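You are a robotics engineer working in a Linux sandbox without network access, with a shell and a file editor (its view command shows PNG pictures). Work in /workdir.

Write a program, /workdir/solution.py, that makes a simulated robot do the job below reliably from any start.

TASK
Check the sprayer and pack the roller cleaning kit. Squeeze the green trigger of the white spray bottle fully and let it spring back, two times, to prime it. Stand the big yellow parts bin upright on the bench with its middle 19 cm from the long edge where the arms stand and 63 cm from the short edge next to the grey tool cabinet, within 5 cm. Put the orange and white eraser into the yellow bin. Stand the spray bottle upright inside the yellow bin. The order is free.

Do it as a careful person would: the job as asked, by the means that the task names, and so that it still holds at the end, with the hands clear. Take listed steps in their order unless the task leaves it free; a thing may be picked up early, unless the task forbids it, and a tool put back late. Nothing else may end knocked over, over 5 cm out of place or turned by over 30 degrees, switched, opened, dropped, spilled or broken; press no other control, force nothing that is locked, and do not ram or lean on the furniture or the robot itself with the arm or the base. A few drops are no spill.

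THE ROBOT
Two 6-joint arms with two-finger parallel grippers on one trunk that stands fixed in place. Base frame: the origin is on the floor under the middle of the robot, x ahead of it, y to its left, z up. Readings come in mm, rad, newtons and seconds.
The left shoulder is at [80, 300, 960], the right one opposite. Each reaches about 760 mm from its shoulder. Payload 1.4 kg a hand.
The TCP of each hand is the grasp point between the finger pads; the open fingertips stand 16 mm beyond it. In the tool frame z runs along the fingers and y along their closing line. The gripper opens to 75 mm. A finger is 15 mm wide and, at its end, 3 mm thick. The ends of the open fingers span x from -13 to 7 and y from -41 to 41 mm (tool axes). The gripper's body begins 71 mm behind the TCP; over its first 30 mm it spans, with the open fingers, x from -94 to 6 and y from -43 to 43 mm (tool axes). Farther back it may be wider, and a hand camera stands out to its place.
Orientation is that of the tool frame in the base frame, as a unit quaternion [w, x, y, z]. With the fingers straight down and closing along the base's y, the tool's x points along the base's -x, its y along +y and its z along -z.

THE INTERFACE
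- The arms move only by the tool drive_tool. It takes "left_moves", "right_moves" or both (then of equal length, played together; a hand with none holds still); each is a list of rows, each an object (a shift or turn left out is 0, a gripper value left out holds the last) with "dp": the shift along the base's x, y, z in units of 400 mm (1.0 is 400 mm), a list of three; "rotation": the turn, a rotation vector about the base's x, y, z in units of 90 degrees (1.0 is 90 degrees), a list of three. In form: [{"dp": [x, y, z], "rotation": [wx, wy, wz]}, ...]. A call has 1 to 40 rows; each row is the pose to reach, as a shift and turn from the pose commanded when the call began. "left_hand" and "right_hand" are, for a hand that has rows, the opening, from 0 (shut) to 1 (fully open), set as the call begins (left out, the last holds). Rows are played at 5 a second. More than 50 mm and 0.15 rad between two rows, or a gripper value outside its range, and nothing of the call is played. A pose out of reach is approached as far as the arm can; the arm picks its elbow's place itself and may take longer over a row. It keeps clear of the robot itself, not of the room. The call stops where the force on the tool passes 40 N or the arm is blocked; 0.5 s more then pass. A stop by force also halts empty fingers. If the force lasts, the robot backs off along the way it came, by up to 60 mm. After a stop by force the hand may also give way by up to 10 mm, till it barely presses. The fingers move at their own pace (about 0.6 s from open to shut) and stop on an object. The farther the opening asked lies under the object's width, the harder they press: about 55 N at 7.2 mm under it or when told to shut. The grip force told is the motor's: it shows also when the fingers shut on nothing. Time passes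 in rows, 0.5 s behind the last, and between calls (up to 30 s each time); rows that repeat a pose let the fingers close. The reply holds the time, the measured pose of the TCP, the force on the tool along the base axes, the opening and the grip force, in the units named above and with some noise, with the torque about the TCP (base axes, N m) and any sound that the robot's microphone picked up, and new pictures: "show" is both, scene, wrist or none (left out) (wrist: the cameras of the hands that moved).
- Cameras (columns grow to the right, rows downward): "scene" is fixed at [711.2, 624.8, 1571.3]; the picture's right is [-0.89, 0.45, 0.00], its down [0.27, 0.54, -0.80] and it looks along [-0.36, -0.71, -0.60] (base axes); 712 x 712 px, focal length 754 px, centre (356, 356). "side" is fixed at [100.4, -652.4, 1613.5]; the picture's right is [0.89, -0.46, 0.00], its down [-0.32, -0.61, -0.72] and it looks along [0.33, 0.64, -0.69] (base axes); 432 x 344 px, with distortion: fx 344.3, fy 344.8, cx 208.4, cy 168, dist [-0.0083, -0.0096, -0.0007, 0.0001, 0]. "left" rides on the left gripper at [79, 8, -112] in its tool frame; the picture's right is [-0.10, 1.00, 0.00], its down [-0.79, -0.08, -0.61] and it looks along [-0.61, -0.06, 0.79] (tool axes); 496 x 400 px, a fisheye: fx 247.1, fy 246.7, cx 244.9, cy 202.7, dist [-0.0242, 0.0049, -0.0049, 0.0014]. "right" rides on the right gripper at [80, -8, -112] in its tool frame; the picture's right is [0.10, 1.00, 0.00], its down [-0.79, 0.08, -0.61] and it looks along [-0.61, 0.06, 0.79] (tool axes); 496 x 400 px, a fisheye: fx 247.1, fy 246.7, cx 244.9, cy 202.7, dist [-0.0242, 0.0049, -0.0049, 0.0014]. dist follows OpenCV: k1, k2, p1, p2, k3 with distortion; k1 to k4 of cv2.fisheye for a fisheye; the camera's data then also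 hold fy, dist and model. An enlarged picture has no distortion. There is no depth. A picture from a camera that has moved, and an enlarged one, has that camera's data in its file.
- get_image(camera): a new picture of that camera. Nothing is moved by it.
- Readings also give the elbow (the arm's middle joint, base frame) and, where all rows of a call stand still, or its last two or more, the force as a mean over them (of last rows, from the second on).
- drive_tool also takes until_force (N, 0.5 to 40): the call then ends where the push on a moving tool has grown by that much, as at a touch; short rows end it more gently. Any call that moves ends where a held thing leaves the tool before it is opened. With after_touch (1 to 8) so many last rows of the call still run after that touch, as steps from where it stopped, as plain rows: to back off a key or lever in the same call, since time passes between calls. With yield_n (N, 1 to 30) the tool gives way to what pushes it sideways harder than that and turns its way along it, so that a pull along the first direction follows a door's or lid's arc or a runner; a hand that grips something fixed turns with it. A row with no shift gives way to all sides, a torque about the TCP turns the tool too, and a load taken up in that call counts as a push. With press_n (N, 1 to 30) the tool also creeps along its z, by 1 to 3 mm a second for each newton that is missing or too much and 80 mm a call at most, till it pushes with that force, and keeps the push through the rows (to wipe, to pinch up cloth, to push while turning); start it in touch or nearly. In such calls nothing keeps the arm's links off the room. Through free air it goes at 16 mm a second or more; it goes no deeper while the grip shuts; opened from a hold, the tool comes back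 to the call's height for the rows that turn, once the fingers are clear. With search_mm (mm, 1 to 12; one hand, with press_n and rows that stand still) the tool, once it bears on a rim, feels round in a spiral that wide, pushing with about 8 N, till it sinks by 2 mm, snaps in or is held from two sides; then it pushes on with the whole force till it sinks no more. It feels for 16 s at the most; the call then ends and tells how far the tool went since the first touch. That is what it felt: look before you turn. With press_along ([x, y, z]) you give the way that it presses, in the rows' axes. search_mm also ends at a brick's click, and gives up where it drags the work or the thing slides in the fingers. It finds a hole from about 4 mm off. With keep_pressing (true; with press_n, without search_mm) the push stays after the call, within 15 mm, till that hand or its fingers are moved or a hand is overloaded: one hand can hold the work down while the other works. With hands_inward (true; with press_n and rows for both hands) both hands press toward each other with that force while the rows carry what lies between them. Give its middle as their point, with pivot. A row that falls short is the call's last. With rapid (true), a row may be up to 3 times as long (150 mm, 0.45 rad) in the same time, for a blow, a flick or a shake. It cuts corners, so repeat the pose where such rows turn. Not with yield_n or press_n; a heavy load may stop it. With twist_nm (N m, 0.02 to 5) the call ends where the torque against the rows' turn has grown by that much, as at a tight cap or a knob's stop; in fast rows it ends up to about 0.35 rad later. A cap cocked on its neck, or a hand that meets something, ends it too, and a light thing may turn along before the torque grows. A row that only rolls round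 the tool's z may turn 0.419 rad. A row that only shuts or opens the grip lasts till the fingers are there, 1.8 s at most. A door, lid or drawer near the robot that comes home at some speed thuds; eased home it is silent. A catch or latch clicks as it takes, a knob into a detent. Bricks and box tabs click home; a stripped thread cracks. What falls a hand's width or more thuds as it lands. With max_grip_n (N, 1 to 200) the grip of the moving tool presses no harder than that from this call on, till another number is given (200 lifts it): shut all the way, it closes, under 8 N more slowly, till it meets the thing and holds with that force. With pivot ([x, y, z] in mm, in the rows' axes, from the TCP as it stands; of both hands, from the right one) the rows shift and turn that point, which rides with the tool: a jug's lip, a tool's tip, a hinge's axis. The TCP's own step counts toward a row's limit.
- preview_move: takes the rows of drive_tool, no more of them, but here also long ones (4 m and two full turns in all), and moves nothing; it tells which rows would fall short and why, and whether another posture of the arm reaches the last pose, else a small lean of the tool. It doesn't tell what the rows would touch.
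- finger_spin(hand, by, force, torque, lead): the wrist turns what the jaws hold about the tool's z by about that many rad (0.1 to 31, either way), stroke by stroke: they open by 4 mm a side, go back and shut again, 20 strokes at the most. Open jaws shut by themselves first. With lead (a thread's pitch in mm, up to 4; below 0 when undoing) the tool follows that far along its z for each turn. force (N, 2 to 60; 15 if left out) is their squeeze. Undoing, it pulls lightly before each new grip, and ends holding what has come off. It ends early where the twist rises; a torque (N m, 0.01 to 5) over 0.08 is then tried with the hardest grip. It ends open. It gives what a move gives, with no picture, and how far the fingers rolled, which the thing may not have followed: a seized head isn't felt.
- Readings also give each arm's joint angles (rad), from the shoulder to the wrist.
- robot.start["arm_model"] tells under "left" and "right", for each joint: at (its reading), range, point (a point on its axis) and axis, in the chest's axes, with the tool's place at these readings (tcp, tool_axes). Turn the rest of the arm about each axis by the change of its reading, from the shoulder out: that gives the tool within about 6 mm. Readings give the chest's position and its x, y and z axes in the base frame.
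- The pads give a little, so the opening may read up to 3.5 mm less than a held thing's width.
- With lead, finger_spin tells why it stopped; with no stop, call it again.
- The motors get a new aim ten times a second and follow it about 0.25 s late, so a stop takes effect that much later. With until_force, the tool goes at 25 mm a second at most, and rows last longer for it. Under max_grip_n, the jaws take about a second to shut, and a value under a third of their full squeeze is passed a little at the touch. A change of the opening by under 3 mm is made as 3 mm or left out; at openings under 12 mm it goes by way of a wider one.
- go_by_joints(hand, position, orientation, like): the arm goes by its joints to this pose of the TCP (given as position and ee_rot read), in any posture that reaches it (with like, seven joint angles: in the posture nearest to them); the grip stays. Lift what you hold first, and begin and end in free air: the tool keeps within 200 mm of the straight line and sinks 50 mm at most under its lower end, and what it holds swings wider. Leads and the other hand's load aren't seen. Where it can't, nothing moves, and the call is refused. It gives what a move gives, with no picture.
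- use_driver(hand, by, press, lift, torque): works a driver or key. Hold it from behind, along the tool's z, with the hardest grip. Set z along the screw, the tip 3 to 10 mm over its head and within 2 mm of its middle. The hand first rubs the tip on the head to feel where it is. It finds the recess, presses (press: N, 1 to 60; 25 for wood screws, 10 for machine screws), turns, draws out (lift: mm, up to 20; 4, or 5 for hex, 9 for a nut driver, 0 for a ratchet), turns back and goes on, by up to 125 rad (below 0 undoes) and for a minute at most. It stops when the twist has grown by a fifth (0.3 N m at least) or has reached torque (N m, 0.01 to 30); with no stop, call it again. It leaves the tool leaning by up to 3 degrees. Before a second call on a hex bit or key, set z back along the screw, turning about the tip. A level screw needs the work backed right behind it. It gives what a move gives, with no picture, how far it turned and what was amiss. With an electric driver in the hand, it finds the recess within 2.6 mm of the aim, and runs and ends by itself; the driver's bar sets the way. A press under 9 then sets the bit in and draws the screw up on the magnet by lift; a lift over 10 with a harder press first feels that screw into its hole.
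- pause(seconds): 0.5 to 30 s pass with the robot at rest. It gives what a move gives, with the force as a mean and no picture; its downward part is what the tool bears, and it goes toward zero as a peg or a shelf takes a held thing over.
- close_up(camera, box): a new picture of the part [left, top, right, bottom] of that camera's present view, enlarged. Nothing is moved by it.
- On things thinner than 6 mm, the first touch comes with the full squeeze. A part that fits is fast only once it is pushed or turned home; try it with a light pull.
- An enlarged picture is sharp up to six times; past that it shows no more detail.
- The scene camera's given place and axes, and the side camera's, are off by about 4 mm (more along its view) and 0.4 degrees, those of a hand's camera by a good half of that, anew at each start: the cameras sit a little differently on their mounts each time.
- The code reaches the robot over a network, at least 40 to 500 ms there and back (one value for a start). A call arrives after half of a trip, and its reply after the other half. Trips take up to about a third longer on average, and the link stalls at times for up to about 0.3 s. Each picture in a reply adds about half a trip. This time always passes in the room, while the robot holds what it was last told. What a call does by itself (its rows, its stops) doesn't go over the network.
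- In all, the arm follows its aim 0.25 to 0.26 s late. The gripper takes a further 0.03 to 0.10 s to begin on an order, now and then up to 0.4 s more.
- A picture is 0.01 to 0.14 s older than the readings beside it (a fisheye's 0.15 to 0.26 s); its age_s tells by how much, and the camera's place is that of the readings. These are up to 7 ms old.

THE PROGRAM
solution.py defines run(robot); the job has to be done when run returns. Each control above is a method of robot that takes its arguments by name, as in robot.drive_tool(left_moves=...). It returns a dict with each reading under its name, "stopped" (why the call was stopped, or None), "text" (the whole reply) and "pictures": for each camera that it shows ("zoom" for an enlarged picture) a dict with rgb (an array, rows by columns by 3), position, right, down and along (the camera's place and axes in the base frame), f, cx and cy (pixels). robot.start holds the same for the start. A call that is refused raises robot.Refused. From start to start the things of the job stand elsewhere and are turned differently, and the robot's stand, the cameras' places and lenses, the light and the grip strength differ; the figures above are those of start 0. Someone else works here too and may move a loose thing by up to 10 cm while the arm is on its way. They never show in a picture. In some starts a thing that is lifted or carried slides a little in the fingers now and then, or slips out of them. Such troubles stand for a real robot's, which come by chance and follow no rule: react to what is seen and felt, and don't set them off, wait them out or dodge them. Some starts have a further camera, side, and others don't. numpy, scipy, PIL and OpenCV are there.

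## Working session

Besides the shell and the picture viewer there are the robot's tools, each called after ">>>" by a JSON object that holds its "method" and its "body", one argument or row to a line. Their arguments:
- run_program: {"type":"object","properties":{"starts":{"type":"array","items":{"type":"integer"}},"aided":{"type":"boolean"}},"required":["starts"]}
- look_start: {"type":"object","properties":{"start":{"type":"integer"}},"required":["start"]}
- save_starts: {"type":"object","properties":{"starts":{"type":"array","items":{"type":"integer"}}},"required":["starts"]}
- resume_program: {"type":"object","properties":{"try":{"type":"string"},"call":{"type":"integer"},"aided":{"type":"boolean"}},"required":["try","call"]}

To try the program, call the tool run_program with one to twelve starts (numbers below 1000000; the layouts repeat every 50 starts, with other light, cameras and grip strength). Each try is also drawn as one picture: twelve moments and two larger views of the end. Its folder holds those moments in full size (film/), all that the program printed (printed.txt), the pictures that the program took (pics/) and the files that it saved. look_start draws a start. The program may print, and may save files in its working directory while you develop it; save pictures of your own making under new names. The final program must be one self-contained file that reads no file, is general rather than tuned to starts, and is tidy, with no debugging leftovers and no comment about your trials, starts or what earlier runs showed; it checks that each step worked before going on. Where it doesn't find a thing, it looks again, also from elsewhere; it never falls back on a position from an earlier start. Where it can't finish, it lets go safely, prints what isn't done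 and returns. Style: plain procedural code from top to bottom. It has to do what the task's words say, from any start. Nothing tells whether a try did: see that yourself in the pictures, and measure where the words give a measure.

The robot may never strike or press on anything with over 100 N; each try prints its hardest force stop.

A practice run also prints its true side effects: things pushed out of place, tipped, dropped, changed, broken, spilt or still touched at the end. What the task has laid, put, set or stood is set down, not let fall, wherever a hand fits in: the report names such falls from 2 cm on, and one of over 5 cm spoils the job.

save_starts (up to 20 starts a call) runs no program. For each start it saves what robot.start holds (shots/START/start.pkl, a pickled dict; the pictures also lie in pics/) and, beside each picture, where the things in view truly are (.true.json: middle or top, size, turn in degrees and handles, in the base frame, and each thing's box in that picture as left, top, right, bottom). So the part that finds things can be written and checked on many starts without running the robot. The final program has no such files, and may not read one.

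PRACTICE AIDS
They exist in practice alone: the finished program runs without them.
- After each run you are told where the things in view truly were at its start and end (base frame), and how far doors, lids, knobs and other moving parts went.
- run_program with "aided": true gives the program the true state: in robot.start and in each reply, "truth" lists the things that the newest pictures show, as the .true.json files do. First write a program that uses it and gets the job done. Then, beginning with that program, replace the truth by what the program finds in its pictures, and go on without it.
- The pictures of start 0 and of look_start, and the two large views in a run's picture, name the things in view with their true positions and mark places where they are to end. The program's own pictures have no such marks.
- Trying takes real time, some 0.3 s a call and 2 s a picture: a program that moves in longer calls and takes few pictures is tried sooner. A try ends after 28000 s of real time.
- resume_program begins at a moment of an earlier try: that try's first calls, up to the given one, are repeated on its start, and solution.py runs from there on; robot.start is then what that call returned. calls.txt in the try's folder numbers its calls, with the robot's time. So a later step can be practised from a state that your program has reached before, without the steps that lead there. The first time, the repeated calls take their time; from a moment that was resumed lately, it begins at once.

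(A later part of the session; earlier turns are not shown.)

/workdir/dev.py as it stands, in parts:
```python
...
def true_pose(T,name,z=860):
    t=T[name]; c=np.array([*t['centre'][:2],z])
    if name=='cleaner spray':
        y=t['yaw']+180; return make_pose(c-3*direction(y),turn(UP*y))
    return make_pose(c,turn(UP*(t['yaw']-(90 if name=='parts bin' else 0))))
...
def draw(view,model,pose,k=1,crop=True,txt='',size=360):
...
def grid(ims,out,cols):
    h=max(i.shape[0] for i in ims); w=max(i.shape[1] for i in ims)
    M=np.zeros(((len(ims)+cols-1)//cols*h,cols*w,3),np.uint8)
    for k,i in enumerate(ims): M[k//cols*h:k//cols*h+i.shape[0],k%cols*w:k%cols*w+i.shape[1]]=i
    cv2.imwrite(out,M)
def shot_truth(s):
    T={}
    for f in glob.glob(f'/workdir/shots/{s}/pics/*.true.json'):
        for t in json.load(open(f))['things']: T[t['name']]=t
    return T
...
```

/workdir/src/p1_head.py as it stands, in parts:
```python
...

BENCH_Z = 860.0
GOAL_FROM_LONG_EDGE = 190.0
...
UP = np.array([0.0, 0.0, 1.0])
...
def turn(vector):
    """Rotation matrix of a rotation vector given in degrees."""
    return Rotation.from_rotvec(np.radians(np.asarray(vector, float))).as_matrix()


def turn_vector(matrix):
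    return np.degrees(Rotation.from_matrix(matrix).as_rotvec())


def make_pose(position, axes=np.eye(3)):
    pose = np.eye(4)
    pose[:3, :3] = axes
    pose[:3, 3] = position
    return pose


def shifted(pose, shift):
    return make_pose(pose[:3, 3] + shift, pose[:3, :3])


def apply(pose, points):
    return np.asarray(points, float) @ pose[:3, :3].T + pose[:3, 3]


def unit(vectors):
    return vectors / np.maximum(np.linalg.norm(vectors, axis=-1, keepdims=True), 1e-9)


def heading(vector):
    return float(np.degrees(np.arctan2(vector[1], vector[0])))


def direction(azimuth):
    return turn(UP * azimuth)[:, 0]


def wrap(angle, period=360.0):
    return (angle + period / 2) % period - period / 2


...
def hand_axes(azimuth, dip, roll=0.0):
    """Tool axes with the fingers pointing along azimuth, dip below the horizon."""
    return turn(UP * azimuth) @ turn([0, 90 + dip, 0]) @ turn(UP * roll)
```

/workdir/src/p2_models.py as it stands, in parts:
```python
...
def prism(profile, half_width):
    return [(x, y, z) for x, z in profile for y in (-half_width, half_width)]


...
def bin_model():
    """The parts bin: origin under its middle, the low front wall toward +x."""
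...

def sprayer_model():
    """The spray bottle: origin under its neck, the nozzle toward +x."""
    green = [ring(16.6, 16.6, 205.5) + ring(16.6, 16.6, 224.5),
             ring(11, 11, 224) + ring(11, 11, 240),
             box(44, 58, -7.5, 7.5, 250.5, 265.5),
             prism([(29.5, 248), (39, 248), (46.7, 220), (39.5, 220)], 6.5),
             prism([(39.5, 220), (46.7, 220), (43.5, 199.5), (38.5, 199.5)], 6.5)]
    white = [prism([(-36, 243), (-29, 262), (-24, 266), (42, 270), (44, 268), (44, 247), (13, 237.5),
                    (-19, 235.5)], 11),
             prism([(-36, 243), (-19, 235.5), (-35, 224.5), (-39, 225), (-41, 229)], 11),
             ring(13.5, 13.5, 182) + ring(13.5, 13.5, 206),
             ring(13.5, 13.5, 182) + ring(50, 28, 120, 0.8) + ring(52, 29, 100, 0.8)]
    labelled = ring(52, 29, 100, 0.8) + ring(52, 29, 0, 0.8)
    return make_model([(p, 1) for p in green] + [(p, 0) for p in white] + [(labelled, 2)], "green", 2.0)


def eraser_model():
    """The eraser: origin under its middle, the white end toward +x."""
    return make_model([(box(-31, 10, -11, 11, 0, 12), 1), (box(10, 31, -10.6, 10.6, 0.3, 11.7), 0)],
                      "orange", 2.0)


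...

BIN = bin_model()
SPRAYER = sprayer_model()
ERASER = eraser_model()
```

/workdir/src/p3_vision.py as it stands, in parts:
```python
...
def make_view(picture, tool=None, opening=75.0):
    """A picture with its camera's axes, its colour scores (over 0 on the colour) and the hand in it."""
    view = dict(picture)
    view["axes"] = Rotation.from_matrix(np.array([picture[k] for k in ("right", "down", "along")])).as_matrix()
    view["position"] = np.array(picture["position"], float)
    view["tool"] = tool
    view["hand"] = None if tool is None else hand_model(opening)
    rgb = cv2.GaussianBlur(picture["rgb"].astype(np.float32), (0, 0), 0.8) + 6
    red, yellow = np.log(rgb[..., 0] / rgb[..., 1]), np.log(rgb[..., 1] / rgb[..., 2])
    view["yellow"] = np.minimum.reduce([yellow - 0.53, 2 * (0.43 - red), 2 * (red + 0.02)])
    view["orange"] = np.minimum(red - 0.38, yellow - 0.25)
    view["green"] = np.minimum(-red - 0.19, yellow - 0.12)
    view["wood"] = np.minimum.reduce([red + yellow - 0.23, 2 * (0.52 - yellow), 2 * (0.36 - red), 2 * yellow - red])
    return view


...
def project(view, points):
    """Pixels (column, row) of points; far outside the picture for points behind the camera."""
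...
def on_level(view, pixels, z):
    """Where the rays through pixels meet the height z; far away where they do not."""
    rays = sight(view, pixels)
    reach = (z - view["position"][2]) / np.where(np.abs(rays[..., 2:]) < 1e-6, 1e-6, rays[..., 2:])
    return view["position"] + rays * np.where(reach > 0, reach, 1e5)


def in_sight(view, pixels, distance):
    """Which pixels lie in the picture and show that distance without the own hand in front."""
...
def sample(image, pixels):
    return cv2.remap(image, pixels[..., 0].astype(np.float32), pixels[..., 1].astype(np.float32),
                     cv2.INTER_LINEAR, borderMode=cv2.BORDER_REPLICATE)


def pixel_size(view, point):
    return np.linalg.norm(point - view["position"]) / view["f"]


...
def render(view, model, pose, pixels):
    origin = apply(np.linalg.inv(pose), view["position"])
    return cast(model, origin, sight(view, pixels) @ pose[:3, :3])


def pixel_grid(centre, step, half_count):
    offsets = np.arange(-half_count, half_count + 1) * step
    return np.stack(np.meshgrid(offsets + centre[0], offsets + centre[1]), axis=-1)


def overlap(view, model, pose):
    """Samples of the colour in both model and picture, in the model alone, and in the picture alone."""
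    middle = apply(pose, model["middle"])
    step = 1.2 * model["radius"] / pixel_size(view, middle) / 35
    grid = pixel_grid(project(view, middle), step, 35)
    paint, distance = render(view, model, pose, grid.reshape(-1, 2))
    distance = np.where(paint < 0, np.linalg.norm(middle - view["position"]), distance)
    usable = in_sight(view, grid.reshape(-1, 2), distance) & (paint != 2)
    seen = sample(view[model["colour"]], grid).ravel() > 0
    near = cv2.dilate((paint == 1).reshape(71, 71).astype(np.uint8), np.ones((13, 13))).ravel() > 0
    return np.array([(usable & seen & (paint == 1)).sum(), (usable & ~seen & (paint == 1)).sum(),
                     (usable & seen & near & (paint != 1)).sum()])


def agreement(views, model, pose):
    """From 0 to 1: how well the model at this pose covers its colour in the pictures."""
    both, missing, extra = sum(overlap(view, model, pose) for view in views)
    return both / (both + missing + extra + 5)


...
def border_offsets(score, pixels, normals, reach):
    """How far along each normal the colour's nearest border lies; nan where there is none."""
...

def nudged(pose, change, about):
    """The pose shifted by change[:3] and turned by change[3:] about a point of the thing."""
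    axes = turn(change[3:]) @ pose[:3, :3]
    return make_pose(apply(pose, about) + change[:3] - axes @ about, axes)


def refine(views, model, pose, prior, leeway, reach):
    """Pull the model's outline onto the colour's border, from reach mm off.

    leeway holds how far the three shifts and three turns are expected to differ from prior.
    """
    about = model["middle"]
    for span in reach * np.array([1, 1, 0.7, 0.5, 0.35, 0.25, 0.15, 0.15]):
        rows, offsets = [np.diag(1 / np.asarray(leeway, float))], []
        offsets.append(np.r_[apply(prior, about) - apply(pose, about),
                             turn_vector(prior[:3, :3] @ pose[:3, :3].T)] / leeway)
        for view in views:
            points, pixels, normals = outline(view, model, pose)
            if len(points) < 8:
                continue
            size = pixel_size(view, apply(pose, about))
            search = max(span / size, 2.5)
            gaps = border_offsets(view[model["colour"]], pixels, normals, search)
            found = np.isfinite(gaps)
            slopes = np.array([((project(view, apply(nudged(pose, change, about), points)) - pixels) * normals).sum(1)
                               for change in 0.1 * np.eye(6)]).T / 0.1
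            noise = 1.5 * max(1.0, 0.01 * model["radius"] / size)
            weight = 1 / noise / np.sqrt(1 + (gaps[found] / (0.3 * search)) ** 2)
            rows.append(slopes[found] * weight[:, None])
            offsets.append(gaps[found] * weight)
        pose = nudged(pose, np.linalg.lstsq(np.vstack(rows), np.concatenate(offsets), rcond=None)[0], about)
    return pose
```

View /workdir/v/a.png

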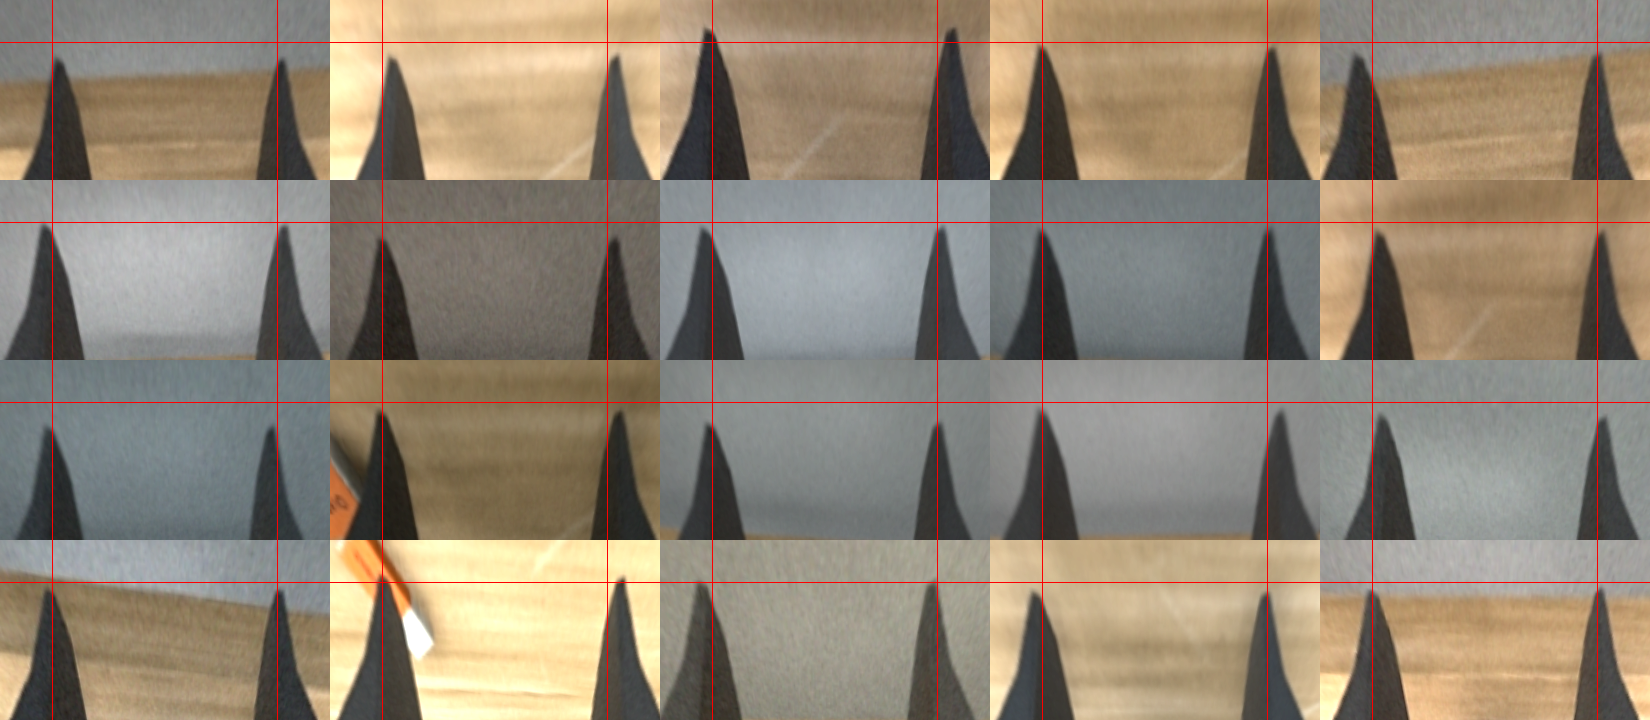

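```bash
cd /workdir
python3 - <<'E'
import re
s=open('/workdir/src/p3_vision.py').read()
s=s.replace('''def nudged(''','''def contrast_offsets(rgb, pixels, normals, reach):
    """How far along each normal the sharpest change of the picture lies; nan where there is none."""
    steps = np.linspace(-reach, reach, 26)
    values = sample(rgb, pixels[:, None] + steps[:, None] * normals[:, None])
    change = np.linalg.norm(np.diff(values, axis=1), axis=2)
    weight = np.maximum(change - 0.7 * change.max(1, keepdims=True), 0) + 1e-9
    places = (weight * (steps[1:] + steps[:-1]) / 2).sum(1) / weight.sum(1)
    return np.where(change.sum(1) > 18, places, np.nan)


def nudged(''')
s=s.replace('''def refine(views, model, pose, prior, leeway, reach):
    """Pull the model's outline onto the colour's border, from reach mm off.

    leeway holds how far the three shifts and three turns are expected to differ from prior.
    """
    about = model["middle"]
    for span in reach * np.array([1, 1, 0.7, 0.5, 0.35, 0.25, 0.15, 0.15]):
''','''def refine(views, model, pose, prior, leeway, reach):
    """Pull the model's outline onto the colour's border, from reach mm off, then onto the sharp edges.

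    leeway holds how far the three shifts and three turns are expected to differ from prior.
    """
    about = model["middle"]
    spans = [reach * part for part in (1, 1, 0.7, 0.5, 0.3, 0.2)] + [2.2, 1.6, 1.2]
    for index, span in enumerate(spans):
''')
s=s.replace('''            gaps = border_offsets(view[model["colour"]], pixels, normals, search)
''','''            if index < 6:
                gaps = border_offsets(view[model["colour"]], pixels, normals, search)
            else:
                gaps = contrast_offsets(view["smooth"], pixels, normals, search)
''')
s=s.replace('''    rgb = cv2.GaussianBlur(picture["rgb"].astype(np.float32), (0, 0), 0.8) + 6
''','''    rgb = view["smooth"] = cv2.GaussianBlur(picture["rgb"].astype(np.float32), (0, 0), 0.8) + 6
''')
s+='''
def best_shift(view, model, pose):
    """Slide the model's picture over the colour. Gives the match (0 to 1) and the pose moved level to it."""
    middle = apply(pose, model["middle"])
    centre = project(view, middle)
    step = 1.2 * model["radius"] / pixel_size(view, middle) / 18
    paint = render(view, model, pose, pixel_grid(centre, step, 18).reshape(-1, 2))[0].reshape(37, 37)
    shape = (paint == 1).astype(np.float32)
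    around = cv2.dilate(shape, np.ones((7, 7))) * (paint != 2)
    seen = (sample(view[model["colour"]], pixel_grid(centre, step, 32)) > 0).astype(np.float32)
    both = cv2.matchTemplate(seen, shape, cv2.TM_CCORR)
    match = both / (shape.sum() + cv2.matchTemplate(seen, around.astype(np.float32), cv2.TM_CCORR) - both + 1)
    row, column = np.unravel_index(match.argmax(), match.shape)
    spot = on_level(view, centre + step * np.array([column - 14, row - 14]), middle[2])
    return match.max(), shifted(pose, spot - middle)


def within_work_area(point):
    return 200 < point[0] < 900 and abs(point[1]) < 800


def guesses(view, model, rests):
    """Rough poses, best first, from the patches of the model's colour. rests: the ways it can rest."""
    mask = cv2.morphologyEx((view[model["colour"]] > 0).astype(np.uint8), cv2.MORPH_OPEN, np.ones((2, 2)))
    _, _, stats, centres = cv2.connectedComponentsWithStats(mask)
    patches = [k for k in np.argsort(-stats[:, 4]) if k > 0 and stats[k, 4] >= 10][:10]
    found = []
    for rest in rests:
        middle, tried = apply(rest, model["middle"]), []
        for patch in patches:
            spot = on_level(view, centres[patch], middle[2])
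            area = stats[patch, 4] * (pixel_size(view, spot) / model["radius"]) ** 2
            if not within_work_area(spot) or area < 0.08 or any(
                    np.linalg.norm(spot - other) < 0.4 * model["radius"] for other in tried):
                continue
            tried.append(spot)
            for yaw in range(0, 360, 15):
                pose = make_pose([0, 0, 0], turn(UP * yaw)) @ rest
                found.append(best_shift(view, model, shifted(pose, spot - apply(pose, model["middle"]))))
    return [pose for match, pose in sorted(found, key=lambda item: -item[0]) if match > 0.2]


def leeway_in(view):
    """How far a resting thing may seem from resting: a hand's camera is known less well than a fixed one."""
    return [40, 40, 0.3, 0.1, 0.1, 30] if view["tool"] is None else [40, 40, 15, 4, 4, 30]


def search(views, model, rests):
    """The pose that explains the pictures best, and how well (0 to 1)."""
    best, best_score = None, 0.0
    for view in views:
        tried = []
        for guess in guesses(view, model, rests):
            if len(tried) == 5:
                break
            if any(alike(model, guess, other, 0.5 * model["radius"], 40) for other in tried):
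                continue
            tried.append(guess)
            pose = refine(views, model, guess, guess, leeway_in(view), 0.25 * model["radius"])
            score = agreement(views, model, pose)
            if score > best_score:
                best, best_score = pose, score
    return best, best_score


def alike(model, first, second, distance, angle):
    return (np.linalg.norm(apply(first, model["middle"]) - apply(second, model["middle"])) < distance
            and np.linalg.norm(turn_vector(first[:3, :3] @ second[:3, :3].T)) < angle)

'''
open('/workdir/src/p3_vision.py','w').write(s)
E
cat > t3.py <<'E'
from dev import *
import time,sys
REST=[make_pose([0,0,860])]
ims=[]
for s in range(20):
    d=pickle.load(open(f'shots/{s}/start.pkl','rb')); T=shot_truth(s)
    out=f'{s:2d}'
    for nm,M in [('parts bin',BIN),('cleaner spray',SPRAYER),('eraser',ERASER)]:
        for c in ['scene','side']:
            v=make_view(d['pictures'][c]); t=time.time()
            P,sc=search([v],M,REST); P0=true_pose(T,nm)
            if P is None: out+=' |        none       '; continue
            out+=' | %4.0f %4.0f %4.0f %.2f'%(*(P-P0)[:2,3],wrap(heading(P[:3,0])-heading(P0[:3,0])),sc)
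            if nm=='eraser' and c=='scene': ims.append(draw(v,M,P,txt=str(s),size=160))
    print(out,'%.1f'%(time.time()-t))
grid(ims,'v/a.png',10)
E
time python3 t3.py
```

```text
 0 |   -1   12   -1 0.98 |   -0    1   -0 0.54 |   -3    5   -1 0.80 |    3    6   -3 0.44 |   17   16 -179 0.85 |   15   -9   65 0.73 0.1
 1 |    7    4   -0 0.91 |    8  -12   -2 0.91 |   11   15    1 0.77 |        none        |   25   -0  180 0.79 |    6  -29   69 0.59 0.1
 2 |    8   -4   -1 0.75 |   -1   10   -1 0.94 |    9   -5   -1 0.70 |    5   20    1 0.56 |   -3   14  179 0.83 |    4   15    2 0.82 0.1
 3 |    7   -2    1 0.98 |    2    5    1 0.93 |   -0   -6    2 0.70 |    4    1    2 0.41 |   23  -17  179 0.78 |    2   -1   10 0.80 0.1
 4 |   -5    5   -0 0.97 |   -6   -0   -1 0.95 |  -13   13   -0 0.82 |   -5    3    0 0.54 |  -10   10    1 0.85 |   -3    1    3 0.78 0.1
 5 |    1    0   -0 0.96 |   -1    2    1 0.95 |    3   -2    0 0.80 |   -1    7    1 0.72 |    3   -1   -0 0.84 |   16  -12 -177 0.78 0.1
 6 |    0   -3    0 0.97 |   -6    1    1 0.97 |   -3   -2   -2 0.82 |  -13   10    1 0.56 |   -2   -4    1 0.86 |   -8    5    2 0.79 0.1
 7 |    2   -1    0 0.98 |    8    8    1 0.96 |   -1    7    0 0.80 |    5   20   -5 0.40 |    1    1   -1 0.87 |   -8   -1  -85 0.73 0.1
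 8 |   -3    7    0 0.97 |   -1   -2    1 0.67 |   -5   11    0 0.83 |   -0   -0   -2 0.68 |   11   22 -179 0.85 |   -4   -3   -2 0.66 0.1
 9 |   -6   -3   -0 0.95 |   -6   -2   -1 0.87 |   -5   -5    0 0.71 |   -5   -5    1 0.38 |  -15   14  180 0.88 |  -17   15 -177 0.76 0.1
10 |    1   -7   -1 0.98 |   38   45   87 0.65 |    4   -5    1 0.91 |    2   14    1 0.83 |   26   -8  179 0.81 |   -1    8    2 0.73 0.1
11 |   -5   -3   -1 0.89 |   -2   -5    1 0.94 |   -4   -6    2 0.78 |   -4   -2    1 0.46 |   -2   -6   -1 0.85 |   -4   -7   -9 0.71 0.1
12 |   -6    6    0 0.94 |    0    5   -0 0.93 |   -6    8    1 0.81 |    4   14   -0 0.42 |   -8    7   -1 0.84 |    2    9   -6 0.76 0.1
13 |    0    5 -179 0.80 |   -2    7   -0 0.95 |   -4   20    0 0.84 |    0    8   -3 0.84 |   -2   11    3 0.87 |   19   22 -179 0.79 0.1
14 |   -3   -4    1 0.95 |    1    1    0 0.96 |  -12   11   -0 0.87 |   -3   -1   -1 0.72 |  -13    7   -0 0.78 |   10   14   66 0.71 0.1
15 |    0    3    0 0.96 |    3    0    1 0.95 |   -3    7    1 0.80 |    3   -2    1 0.64 |   11  -12 -179 0.83 |    2   -2   -1 0.61 0.1
16 |   -1    6   -1 0.99 |   -4    3   -0 0.97 |   -4    4   -0 0.71 |   -6   13   -3 0.59 |   -4    6   -1 0.84 |  -24  -11 -156 0.69 0.1
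17 |   -4   -2   -0 0.97 |    0    5   -1 0.92 |   -9    4    0 0.85 |    3   13    2 0.47 |   -7   -1   -2 0.88 |  -20   10  177 0.81 0.2
18 |    1    5    0 0.68 |    4    0    1 0.86 |    5   10   -0 0.73 |    7   -3   -2 0.75 |  -18    9 -179 0.80 |    9   -4   -0 0.62 0.1
19 |   -5    9   -1 0.98 |    3   -0   -1 0.95 |   -4   21    2 0.83 |   -4    1   -0 0.82 |   11    2  177 0.80 |   15  -15 -174 0.73 0.1
real	0m41.071s
user	1m13.210s
sys	0m0.882s
```

```bash
cd /workdir; python3 - <<'E'
s=open('/workdir/src/p3_vision.py').read()
s=s.replace('''    return np.array([(usable & seen & (paint == 1)).sum(), (usable & ~seen & (paint == 1)).sum(),
                     (usable & seen & near & (paint != 1)).sum()])
''','''    tinted = sample(view["warmth"], grid).ravel() > 0.3
    return np.array([(usable & seen & (paint == 1)).sum(),
                     (usable & ~seen & (paint == 1)).sum() + 0.3 * (usable & tinted & (paint == 0)).sum(),
                     (usable & seen & near & (paint != 1)).sum()])
''')
s=s.replace('''    view["wood"] =''','''    view["warmth"] = red + yellow
    view["wood"] =''')
open('/workdir/src/p3_vision.py','w').write(s)
s=open('/workdir/src/p2_models.py').read()
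s=s.replace('''def sprayer_model():
    """The spray bottle: origin under its neck, the nozzle toward +x."""
''','''def sprayer_model(pulled=0.0):
    """The spray bottle: origin under its neck, the nozzle toward +x, the trigger pulled by so many degrees."""
    def swung(points):
        pivot = np.array([36.0, 0.0, 248.0])
        return (np.array(points) - pivot) @ turn([0, pulled, 0]).T + pivot
''')
s=s.replace('''             prism([(29.5, 248), (39, 248), (46.7, 220), (39.5, 220)], 6.5),
             prism([(39.5, 220), (46.7, 220), (43.5, 199.5), (38.5, 199.5)], 6.5)]''','''             swung(prism([(29.5, 248), (39, 248), (46.7, 220), (39.5, 220)], 6.5)),
             swung(prism([(39.5, 220), (46.7, 220), (43.5, 199.5), (38.5, 199.5)], 6.5))]''')
s=s.replace('''BIN = bin_model()''','''def distance_to(model, pose, points):
    """A lower bound of each point's distance from the model."""
    heights = apply(np.linalg.inv(pose), points) @ model["planes"][:, :3].T + model["planes"][:, 3]
    return np.maximum.reduceat(heights, model["starts"], axis=1).min(1)


BIN = bin_model()''')
open('/workdir/src/p2_models.py','w').write(s)
E
cat > src/p4_arm.py <<'E'

# ---------------------------------------------------------------- arms

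JOINTS = [0, 1, 3, 4, 5, 6]
HAND_BALLS = np.array([(79, 0, -112, 24), (45, 0, -112, 10), (-43, 0, -100, 36), (-43, 0, -135, 36),
                       (-43, 0, -170, 36), (-100, 0, -167, 42)]
                      + [(x, y, -68, 20) for x in (-80, -42, -6) for y in (-38, 0, 38)], float)


class Failed(Exception):
    """A step could not be done."""


def joints_now(cell, hand):
    return np.array(cell["now"][hand + "_joint angles"])[JOINTS]


def tool_now(cell, hand):
    w, x, y, z = cell["now"][hand + "_ee_rot"]
    return make_pose(cell["now"][hand + "_position"], Rotation.from_quat([x, y, z, w]).as_matrix())


def opening_now(cell, hand):
    return cell["now"][hand + "_opening"]


def read_arm(start, hand):
    model = start["arm_model"][hand]
    chest = make_pose(start["chest position"], np.array(start["chest axes"]).T)
    return {"at": np.array(model["at"])[JOINTS], "range": np.array(model["range"])[JOINTS],
            "points": apply(chest, np.array(model["point"])[JOINTS]),
            "axes": unit(np.array(model["axis"])[JOINTS]) @ chest[:3, :3].T,
            "tool": chest @ make_pose(model["tcp"], Rotation.from_matrix(np.array(model["tool_axes"]).T).as_matrix())}


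def forward(arm, joints):
    """The tool's pose at these joint angles, with each joint's place and axis."""
    moved, points, axes = np.eye(4), [], []
    turns = Rotation.from_rotvec(arm["axes"] * (joints - arm["at"])[:, None]).as_matrix()
    for point, axis, rotation in zip(arm["points"], arm["axes"], turns):
        points.append(apply(moved, point))
        axes.append(moved[:3, :3] @ axis)
        moved = moved @ make_pose(point - rotation @ point, rotation)
    return moved @ arm["tool"], np.array(points), np.array(axes)


def inverse(arm, target, joints=None):
    """Joint angles that reach the target, and their least distance from a stop in degrees (-1: out of reach)."""
    low, high = arm["range"].T
    if joints is None:
        swing = np.radians(heading(target[:3, 3] - arm["points"][0])) * arm["axes"][0, 2]
        joints = np.array([swing, 0.3, 1.5, 0.3, 1.57, 0.0])
    for _ in range(30):
        tool, points, axes = forward(arm, joints)
        error = np.r_[target[:3, 3] - tool[:3, 3], 3.5 * turn_vector(target[:3, :3] @ tool[:3, :3].T)]
        if np.linalg.norm(error) < 0.5:
            return joints, float(np.degrees(np.minimum(joints - low, high - joints).min()))
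        slopes = np.vstack([np.cross(axes, tool[:3, 3] - points).T, 200 * axes.T])
        change = slopes.T @ np.linalg.solve(slopes @ slopes.T + 100 * np.eye(6), error)
        joints = np.clip(joints + change / max(1.0, np.abs(change).max() / 0.5), low, high)
    return joints, -1.0


def clearance(arm, joints, obstacles):
    """The least gap of hand and forearm (fingers aside) from the bench and from (model, pose) obstacles."""
    tool, points, _ = forward(arm, joints)
    centres = np.vstack([apply(tool, HAND_BALLS[:, :3]), np.linspace(points[2], points[3], 6)])
    radii = np.r_[HAND_BALLS[:, 3], [38] * 5, 46]
    gaps = [centres[:, 2] - BENCH_Z] + [distance_to(model, pose, centres) for model, pose in obstacles]
    return float((np.min(gaps, axis=0) - radii).min())


def ease(arm, poses, obstacles=()):
    """How much room a run of poses leaves, at the joints' stops and at obstacles: under 0 it is not possible."""
    joints, least = None, np.inf
    for pose in poses:
        joints, slack = inverse(arm, pose, joints)
        least = min(least, slack, clearance(arm, joints, obstacles))
        if slack < 0:
            break
    return least


def between(first, second, part):
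    change = turn_vector(second[:3, :3] @ first[:3, :3].T)
    return make_pose(first[:3, 3] + part * (second - first)[:3, 3], turn(part * change) @ first[:3, :3])


def spaced(poses, step):
    """Rows along a run of poses: at most step mm apart, gathering and losing speed smoothly."""
    lengths = [max(np.linalg.norm((b - a)[:3, 3]) / step, 1e-6,
                   np.linalg.norm(turn_vector(b[:3, :3] @ a[:3, :3].T)) / min(7.0, 0.25 * step))
               for a, b in zip(poses, poses[1:])]
    marks = np.r_[0, np.cumsum(lengths)]
    count = int(np.ceil(marks[-1])) + 2 if marks[-1] > 0.5 else 1
    speeds = np.minimum(1.0, np.minimum(np.arange(1, count + 1), np.arange(count, 0, -1)) / 3)
    places = np.interp(np.cumsum(speeds) / speeds.sum() * marks[-1], marks, np.arange(len(poses)))
    index = np.minimum(places.astype(int), len(poses) - 2)
    return [between(poses[k], poses[k + 1], place - k) for k, place in zip(index, places)]


def drive(cell, hand, poses, step=35.0, **options):
    """Move the tool from where it is through the poses. Gives why it was stopped, or None."""
    origin = tool_now(cell, hand)
    rows = spaced([origin] + list(poses), step)
    rows.append(rows[-1])
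    while rows:
        batch, rows = rows[:40], rows[40:]
        moves = [{"dp": ((row - origin)[:3, 3] / 400).tolist(),
                  "rotation": (turn_vector(row[:3, :3] @ origin[:3, :3].T) / 90).tolist()} for row in batch]
        cell["now"] = cell["robot"].drive_tool(**{hand + "_moves": moves}, **options)
        origin = batch[-1]
        note_move(cell, hand, origin)  #DBG
        if cell["now"]["stopped"]:
            return cell["now"]["stopped"]
    return None


def go(cell, hand, poses, step=35.0, within=None):
    """Move through free air; with within, correct until the readings are that near to the last pose."""
    stopped = drive(cell, hand, poses, step)
    for _ in range(5 if within else 0):
        if stopped or np.linalg.norm((tool_now(cell, hand) - poses[-1])[:3, 3]) < within:
            break
        stopped = drive(cell, hand, poses[-1:], step)
    if stopped:
        raise Failed(f"the {hand} arm was stopped: {stopped}")


def set_fingers(cell, hand, opening, force=200, rows=4):
    """Open or shut the fingers with the arm at rest. Gives the opening that they come to."""
    cell["now"] = cell["robot"].drive_tool(**{hand + "_moves": [{"dp": [0, 0, 0]}] * rows,
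                                              hand + "_hand": opening / 75}, max_grip_n=force)
    note_move(cell, hand, None)  #DBG
    return opening_now(cell, hand)


def tucked(cell, hand, azimuth=0.0, dip=55.0, height=210.0, reach=235.0):
    """A pose with the hand drawn back toward its shoulder, clear of all that stands on the bench."""
    foot = cell["arms"][hand]["points"][0] * [1, 1, 0]
    return make_pose(foot + reach * direction(azimuth) + UP * (BENCH_Z + height), hand_axes(azimuth, dip))


def bearing(cell, hand, point):
    return heading(point - cell["arms"][hand]["points"][0])


def obstacles_but(cell, *names):
    return [(MODELS[name], pose) for name, pose in cell["places"].items() if name not in names + ("eraser",)]


def travel(cell, hand, target, step=40.0, within=None):
    """Go to a pose by the joints, straight or by way of the tucked pose, whichever keeps clear of things."""
    arm, obstacles = cell["arms"][hand], obstacles_but(cell)
    start, (end, slack) = joints_now(cell, hand), inverse(arm, target)
    if slack < 0:
        raise Failed(f"a pose is out of the {hand} arm's reach")
    here, there = (inverse(arm, tucked(cell, hand, bearing(cell, hand, pose[:3, 3])))[0]
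                   for pose in (tool_now(cell, hand), target))
    routes = []
    for detour, stations in enumerate(([start, end], [start, there, end], [start, here, there, end])):
        route = np.vstack([np.linspace(a, b, 11)[1:] for a, b in zip(stations, stations[1:])])
        poses = [forward(arm, joints)[0] for joints in route]
        gaps = [clearance(arm, joints, obstacles) for joints in route]
        for pose in poses:
            tips = apply(pose, [(0, -40, 10), (0, 40, 10), (-30, -45, -25), (-30, 45, -25)])
            gaps += [tips[:, 2].min() - BENCH_Z] + [distance_to(*obstacle, tips).min() for obstacle in obstacles]
        routes.append((min(min(gaps), 35) - 4 * detour, poses))
    go(cell, hand, max(routes, key=lambda route: route[0])[1][:-1] + [target], step, within)

E
cat >> src/p2_models.py <<'E'
MODELS = {"bin": BIN, "sprayer": SPRAYER, "eraser": ERASER}

E
python3 - <<'E'
s=open('/workdir/src/p2_models.py').read()
s=s.replace('ERASER = eraser_model()\n\n','ERASER = eraser_model()\n')
open('/workdir/src/p2_models.py','w').write(s)
E
cat > src/p5_look.py <<'E'

# ---------------------------------------------------------------- looking

def view_of(cell, camera, picture):
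    if camera not in cell["arms"]:
        return make_view(picture)
    tool = tool_now(cell, camera)
    view = make_view(picture, tool, opening_now(cell, camera))
    view["position"] += tool[:3, :3] @ cell["mounts"][camera]
    return view


def look(cell, camera):
    reply = cell["robot"].get_image(camera=camera)
    note_picture(cell, camera, reply)  #DBG
    return view_of(cell, camera, reply["pictures"][camera])


def look_closely(cell, camera, point, radius):
    """An enlarged picture of the room round a point; the plain one where that point is not in view."""
    lens_data = view_of(cell, camera, cell["robot"].start["pictures"][camera])
    if camera in cell["arms"]:
        moved = tool_now(cell, camera) @ np.linalg.inv(cell["first_tools"][camera])
        lens_data["position"] = apply(moved, cell["robot"].start["pictures"][camera]["position"])
        lens_data["axes"] = lens_data["axes"] @ moved[:3, :3].T
    size = np.array(lens_data["rgb"].shape[1::-1])
    centre = project(lens_data, point)
    half = np.clip(radius / pixel_size(lens_data, point) * size / size[1], size / 14, size / 3)
    if (centre < 0).any() or (centre > size).any():
        return look(cell, camera)
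    centre = np.clip(centre, half, size - half)
    reply = cell["robot"].close_up(camera=camera, box=[int(edge) for edge in np.r_[centre - half, centre + half]])
    note_picture(cell, camera, reply)  #DBG
    return view_of(cell, camera, reply["pictures"]["zoom"])


def measure_mount(cell, hand):
    """Find how the hand's camera truly sits, from where it shows the open fingertips against the wall."""
    tool = tool_now(cell, hand)
    view = look_closely(cell, hand, apply(tool, [7, 0, 10]), 48)
    ahead, across = np.meshgrid(np.arange(30, -10, -0.2), np.arange(-55, 55, 0.2), indexing="ij")
    flat = np.stack([np.full_like(ahead, 7.0), across, ahead], axis=-1)
    grey = sample(view["smooth"].mean(2), project(view, apply(tool, flat)))
    dark = grey < (np.percentile(grey, 2) + np.median(grey)) / 2
    patches = cv2.connectedComponents(dark.astype(np.uint8))[1]
    camera = apply(np.linalg.inv(tool), view["position"])
    rows, gaps = [], []
    for side in (-1, 1):
        roots = patches[-1][dark[-1] & (np.abs(across[-1] - side * 39) < 10)]
        if len(roots) == 0:
            return False
        finger = patches == np.bincount(roots).argmax()
        front = ahead[finger].max()
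        seen = np.array([7.0, across[finger & (ahead > front - 1.5)].mean(), front])
        ray = unit(seen - camera)
        rows.append(np.eye(3) - np.outer(ray, ray))
        gaps.append(rows[-1] @ (np.array([7.0, side * (opening_now(cell, hand) / 2 + 1.2), 14.5]) - camera))
    offset = np.linalg.lstsq(np.vstack(rows), np.concatenate(gaps), rcond=None)[0]
    note('mount', offset)  #DBG
    if np.linalg.norm(offset) > 14:
        return False
    cell["mounts"][hand] = cell["mounts"][hand] + offset
    return True


def edge_points(view, lines):
    """Where scan lines on the bench's plane, which run from outside inward, pass onto the wood."""
    pixels = project(view, lines)
    usable = in_sight(view, pixels.reshape(-1, 2), 1e4).reshape(pixels.shape[:2])
    wood = sample(view["wood"], pixels) > 0
    inside, outside = (np.lib.stride_tricks.sliding_window_view(part & usable, 9, axis=1).all(2)
                       for part in (wood, ~wood))
    return lines[:, 9:-8][outside[:, :-9] & inside[:, 9:]]


def straight_line(points, along):
    """The line, within 15 degrees of along, that most points lie on: a point, its direction, their number."""
    best = np.zeros(len(points), bool)
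    for azimuth in heading(along) + np.arange(-15, 15.1, 0.5):
        offsets = points @ direction(azimuth + 90)
        near = np.abs(offsets[:, None] - offsets) < 4
        if len(points) and near.sum(1).max() > best.sum():
            best = near[near.sum(1).argmax()]
    if best.sum() < 8:
        return None
    middle = points[best].mean(0)
    way = np.linalg.svd(points[best] - middle)[2][0]
    return middle, way * np.sign(way @ along), best.sum()


def long_edge_in(view):
    """The bench's edge toward the robot. From outside the wood ends at the lower rim of the top."""
    x, y = np.meshgrid(np.arange(200, 600, 2.0), np.arange(-800, 800, 8.0))
    line = straight_line(edge_points(view, np.stack([x, y, np.full_like(x, BENCH_Z)], axis=-1)), direction(90))
    if line is None or (line[0] - view["position"]) @ np.cross(line[1], UP) < 0:
        return line
    return on_level(view, project(view, line[0]), BENCH_Z - BENCH_TOP) + UP * BENCH_TOP, line[1], line[2]


def short_edge_in(view, bench):
    """A point of the bench's right-hand end. bench: a pose on the long edge with x across the bench."""
    y, x = np.meshgrid(np.arange(-1000, -400, 2.0), np.arange(20, 260, 4.0))
    line = straight_line(edge_points(view, apply(bench, np.stack([x, y, 0 * x], axis=-1))), bench[:3, 0])
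    if line is None:
        return None
    near = view["position"] if view["tool"] is None else view["tool"][:3, 3]
    return line[0] + line[1] * ((near - line[0]) @ line[1])

E
sed -i 's/^BENCH_Z = 860.0/BENCH_Z = 860.0\nBENCH_TOP = 40.0/' src/p1_head.py
cat > t4.py <<'E'
from dev import *
for s in range(20):
    d=pickle.load(open(f'shots/{s}/start.pkl','rb')); T=shot_truth(s); w=T['workbench front strip']['top']
    out=f'{s:2d}'
    for c in ['scene','side']:
        v=make_view(d['pictures'][c]); L=long_edge_in(v)
        if L is None: out+=' | none'; continue
        x=L[0][0]+L[1][0]/L[1][1]*(-70-L[0][1])
        out+=' | camx %5.0f dx %5.1f yaw %5.1f n %3d'%(v['position'][0]-(w[0]-130),x-(w[0]-130),heading(L[1])-90,L[2])
        e=short_edge_in(v,make_pose([x,0,860]))
        out+=' short %s'%('  -  ' if e is None else '%5.0f'%(e[1]-(w[1]-850)))
    print(out)
E
python3 t4.py
```

```text
 0 | camx   381 dx   0.6 yaw   0.3 n  67 short    25 | camx  -230 dx   3.9 yaw  -0.1 n  78 short   -  
 1 | camx  -130 dx   9.4 yaw  -0.3 n  85 short   -   | camx  -302 dx  14.0 yaw  -0.3 n 116 short   -38
 2 | camx  -141 dx  11.8 yaw  -0.0 n  72 short    -4 | camx  -186 dx   4.1 yaw  -0.2 n 110 short   -  
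 3 | camx   506 dx   6.3 yaw   0.4 n 124 short   -   | camx  -270 dx   3.6 yaw   0.3 n  56 short     5
 4 | camx   975 dx  -7.8 yaw   0.2 n  89 short   -   | camx   357 dx  -2.5 yaw  -0.0 n  84 short   -  
 5 | camx   -46 dx 198.4 yaw   2.0 n  40 short     5 | camx   793 dx   1.3 yaw  -0.3 n  80 short   -  
 6 | camx   780 dx   0.5 yaw  -0.1 n  84 short   -   | camx   743 dx -10.3 yaw   0.3 n 117 short   -  
 7 | camx   463 dx   1.3 yaw  -0.0 n 120 short   -   | camx   765 dx   5.1 yaw  -0.5 n 118 short   -16
 8 | camx   519 dx  -2.6 yaw   0.1 n 111 short   -   | camx  -123 dx   2.4 yaw   0.1 n  65 short   -  
 9 | camx   154 dx  -3.9 yaw   0.0 n  76 short    -4 | camx  -427 dx  -5.5 yaw   0.0 n  83 short    -5
10 | camx   586 dx   4.3 yaw  -0.8 n 103 short   -   | camx  -281 dx   3.6 yaw  -0.0 n  72 short   -  
11 | camx  -356 dx  -0.3 yaw   0.0 n 111 short   -   | camx   207 dx  -2.0 yaw   0.1 n 100 short   -  
12 | camx  -408 dx  -2.3 yaw   0.3 n 105 short   -   | camx  -813 dx   2.9 yaw   0.1 n 110 short     2
13 | camx   307 dx   1.1 yaw   0.4 n 106 short   -   | camx  1103 dx   3.2 yaw  -0.3 n 106 short   -  
14 | camx   606 dx  -7.9 yaw   0.3 n 102 short   -   | camx  1098 dx   1.6 yaw  -0.2 n  99 short   -  
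15 | camx   491 dx   0.5 yaw   0.4 n  63 short   -   | camx    16 dx   6.5 yaw   0.3 n  96 short     7
16 | camx   713 dx  -1.9 yaw   0.1 n  88 short    14 | camx   593 dx  -4.0 yaw  -0.0 n 144 short   -  
17 | camx   853 dx  -5.4 yaw   0.2 n 111 short   -   | camx  -283 dx   1.6 yaw   0.0 n  79 short   -  
18 | camx  -444 dx   6.7 yaw  -0.0 n 111 short   -   | camx   347 dx  12.3 yaw  -0.6 n 104 short   -  
19 | camx   594 dx  -5.4 yaw  -0.4 n 105 short   -   | camx  1130 dx   1.3 yaw   0.0 n  96 short   -  
```

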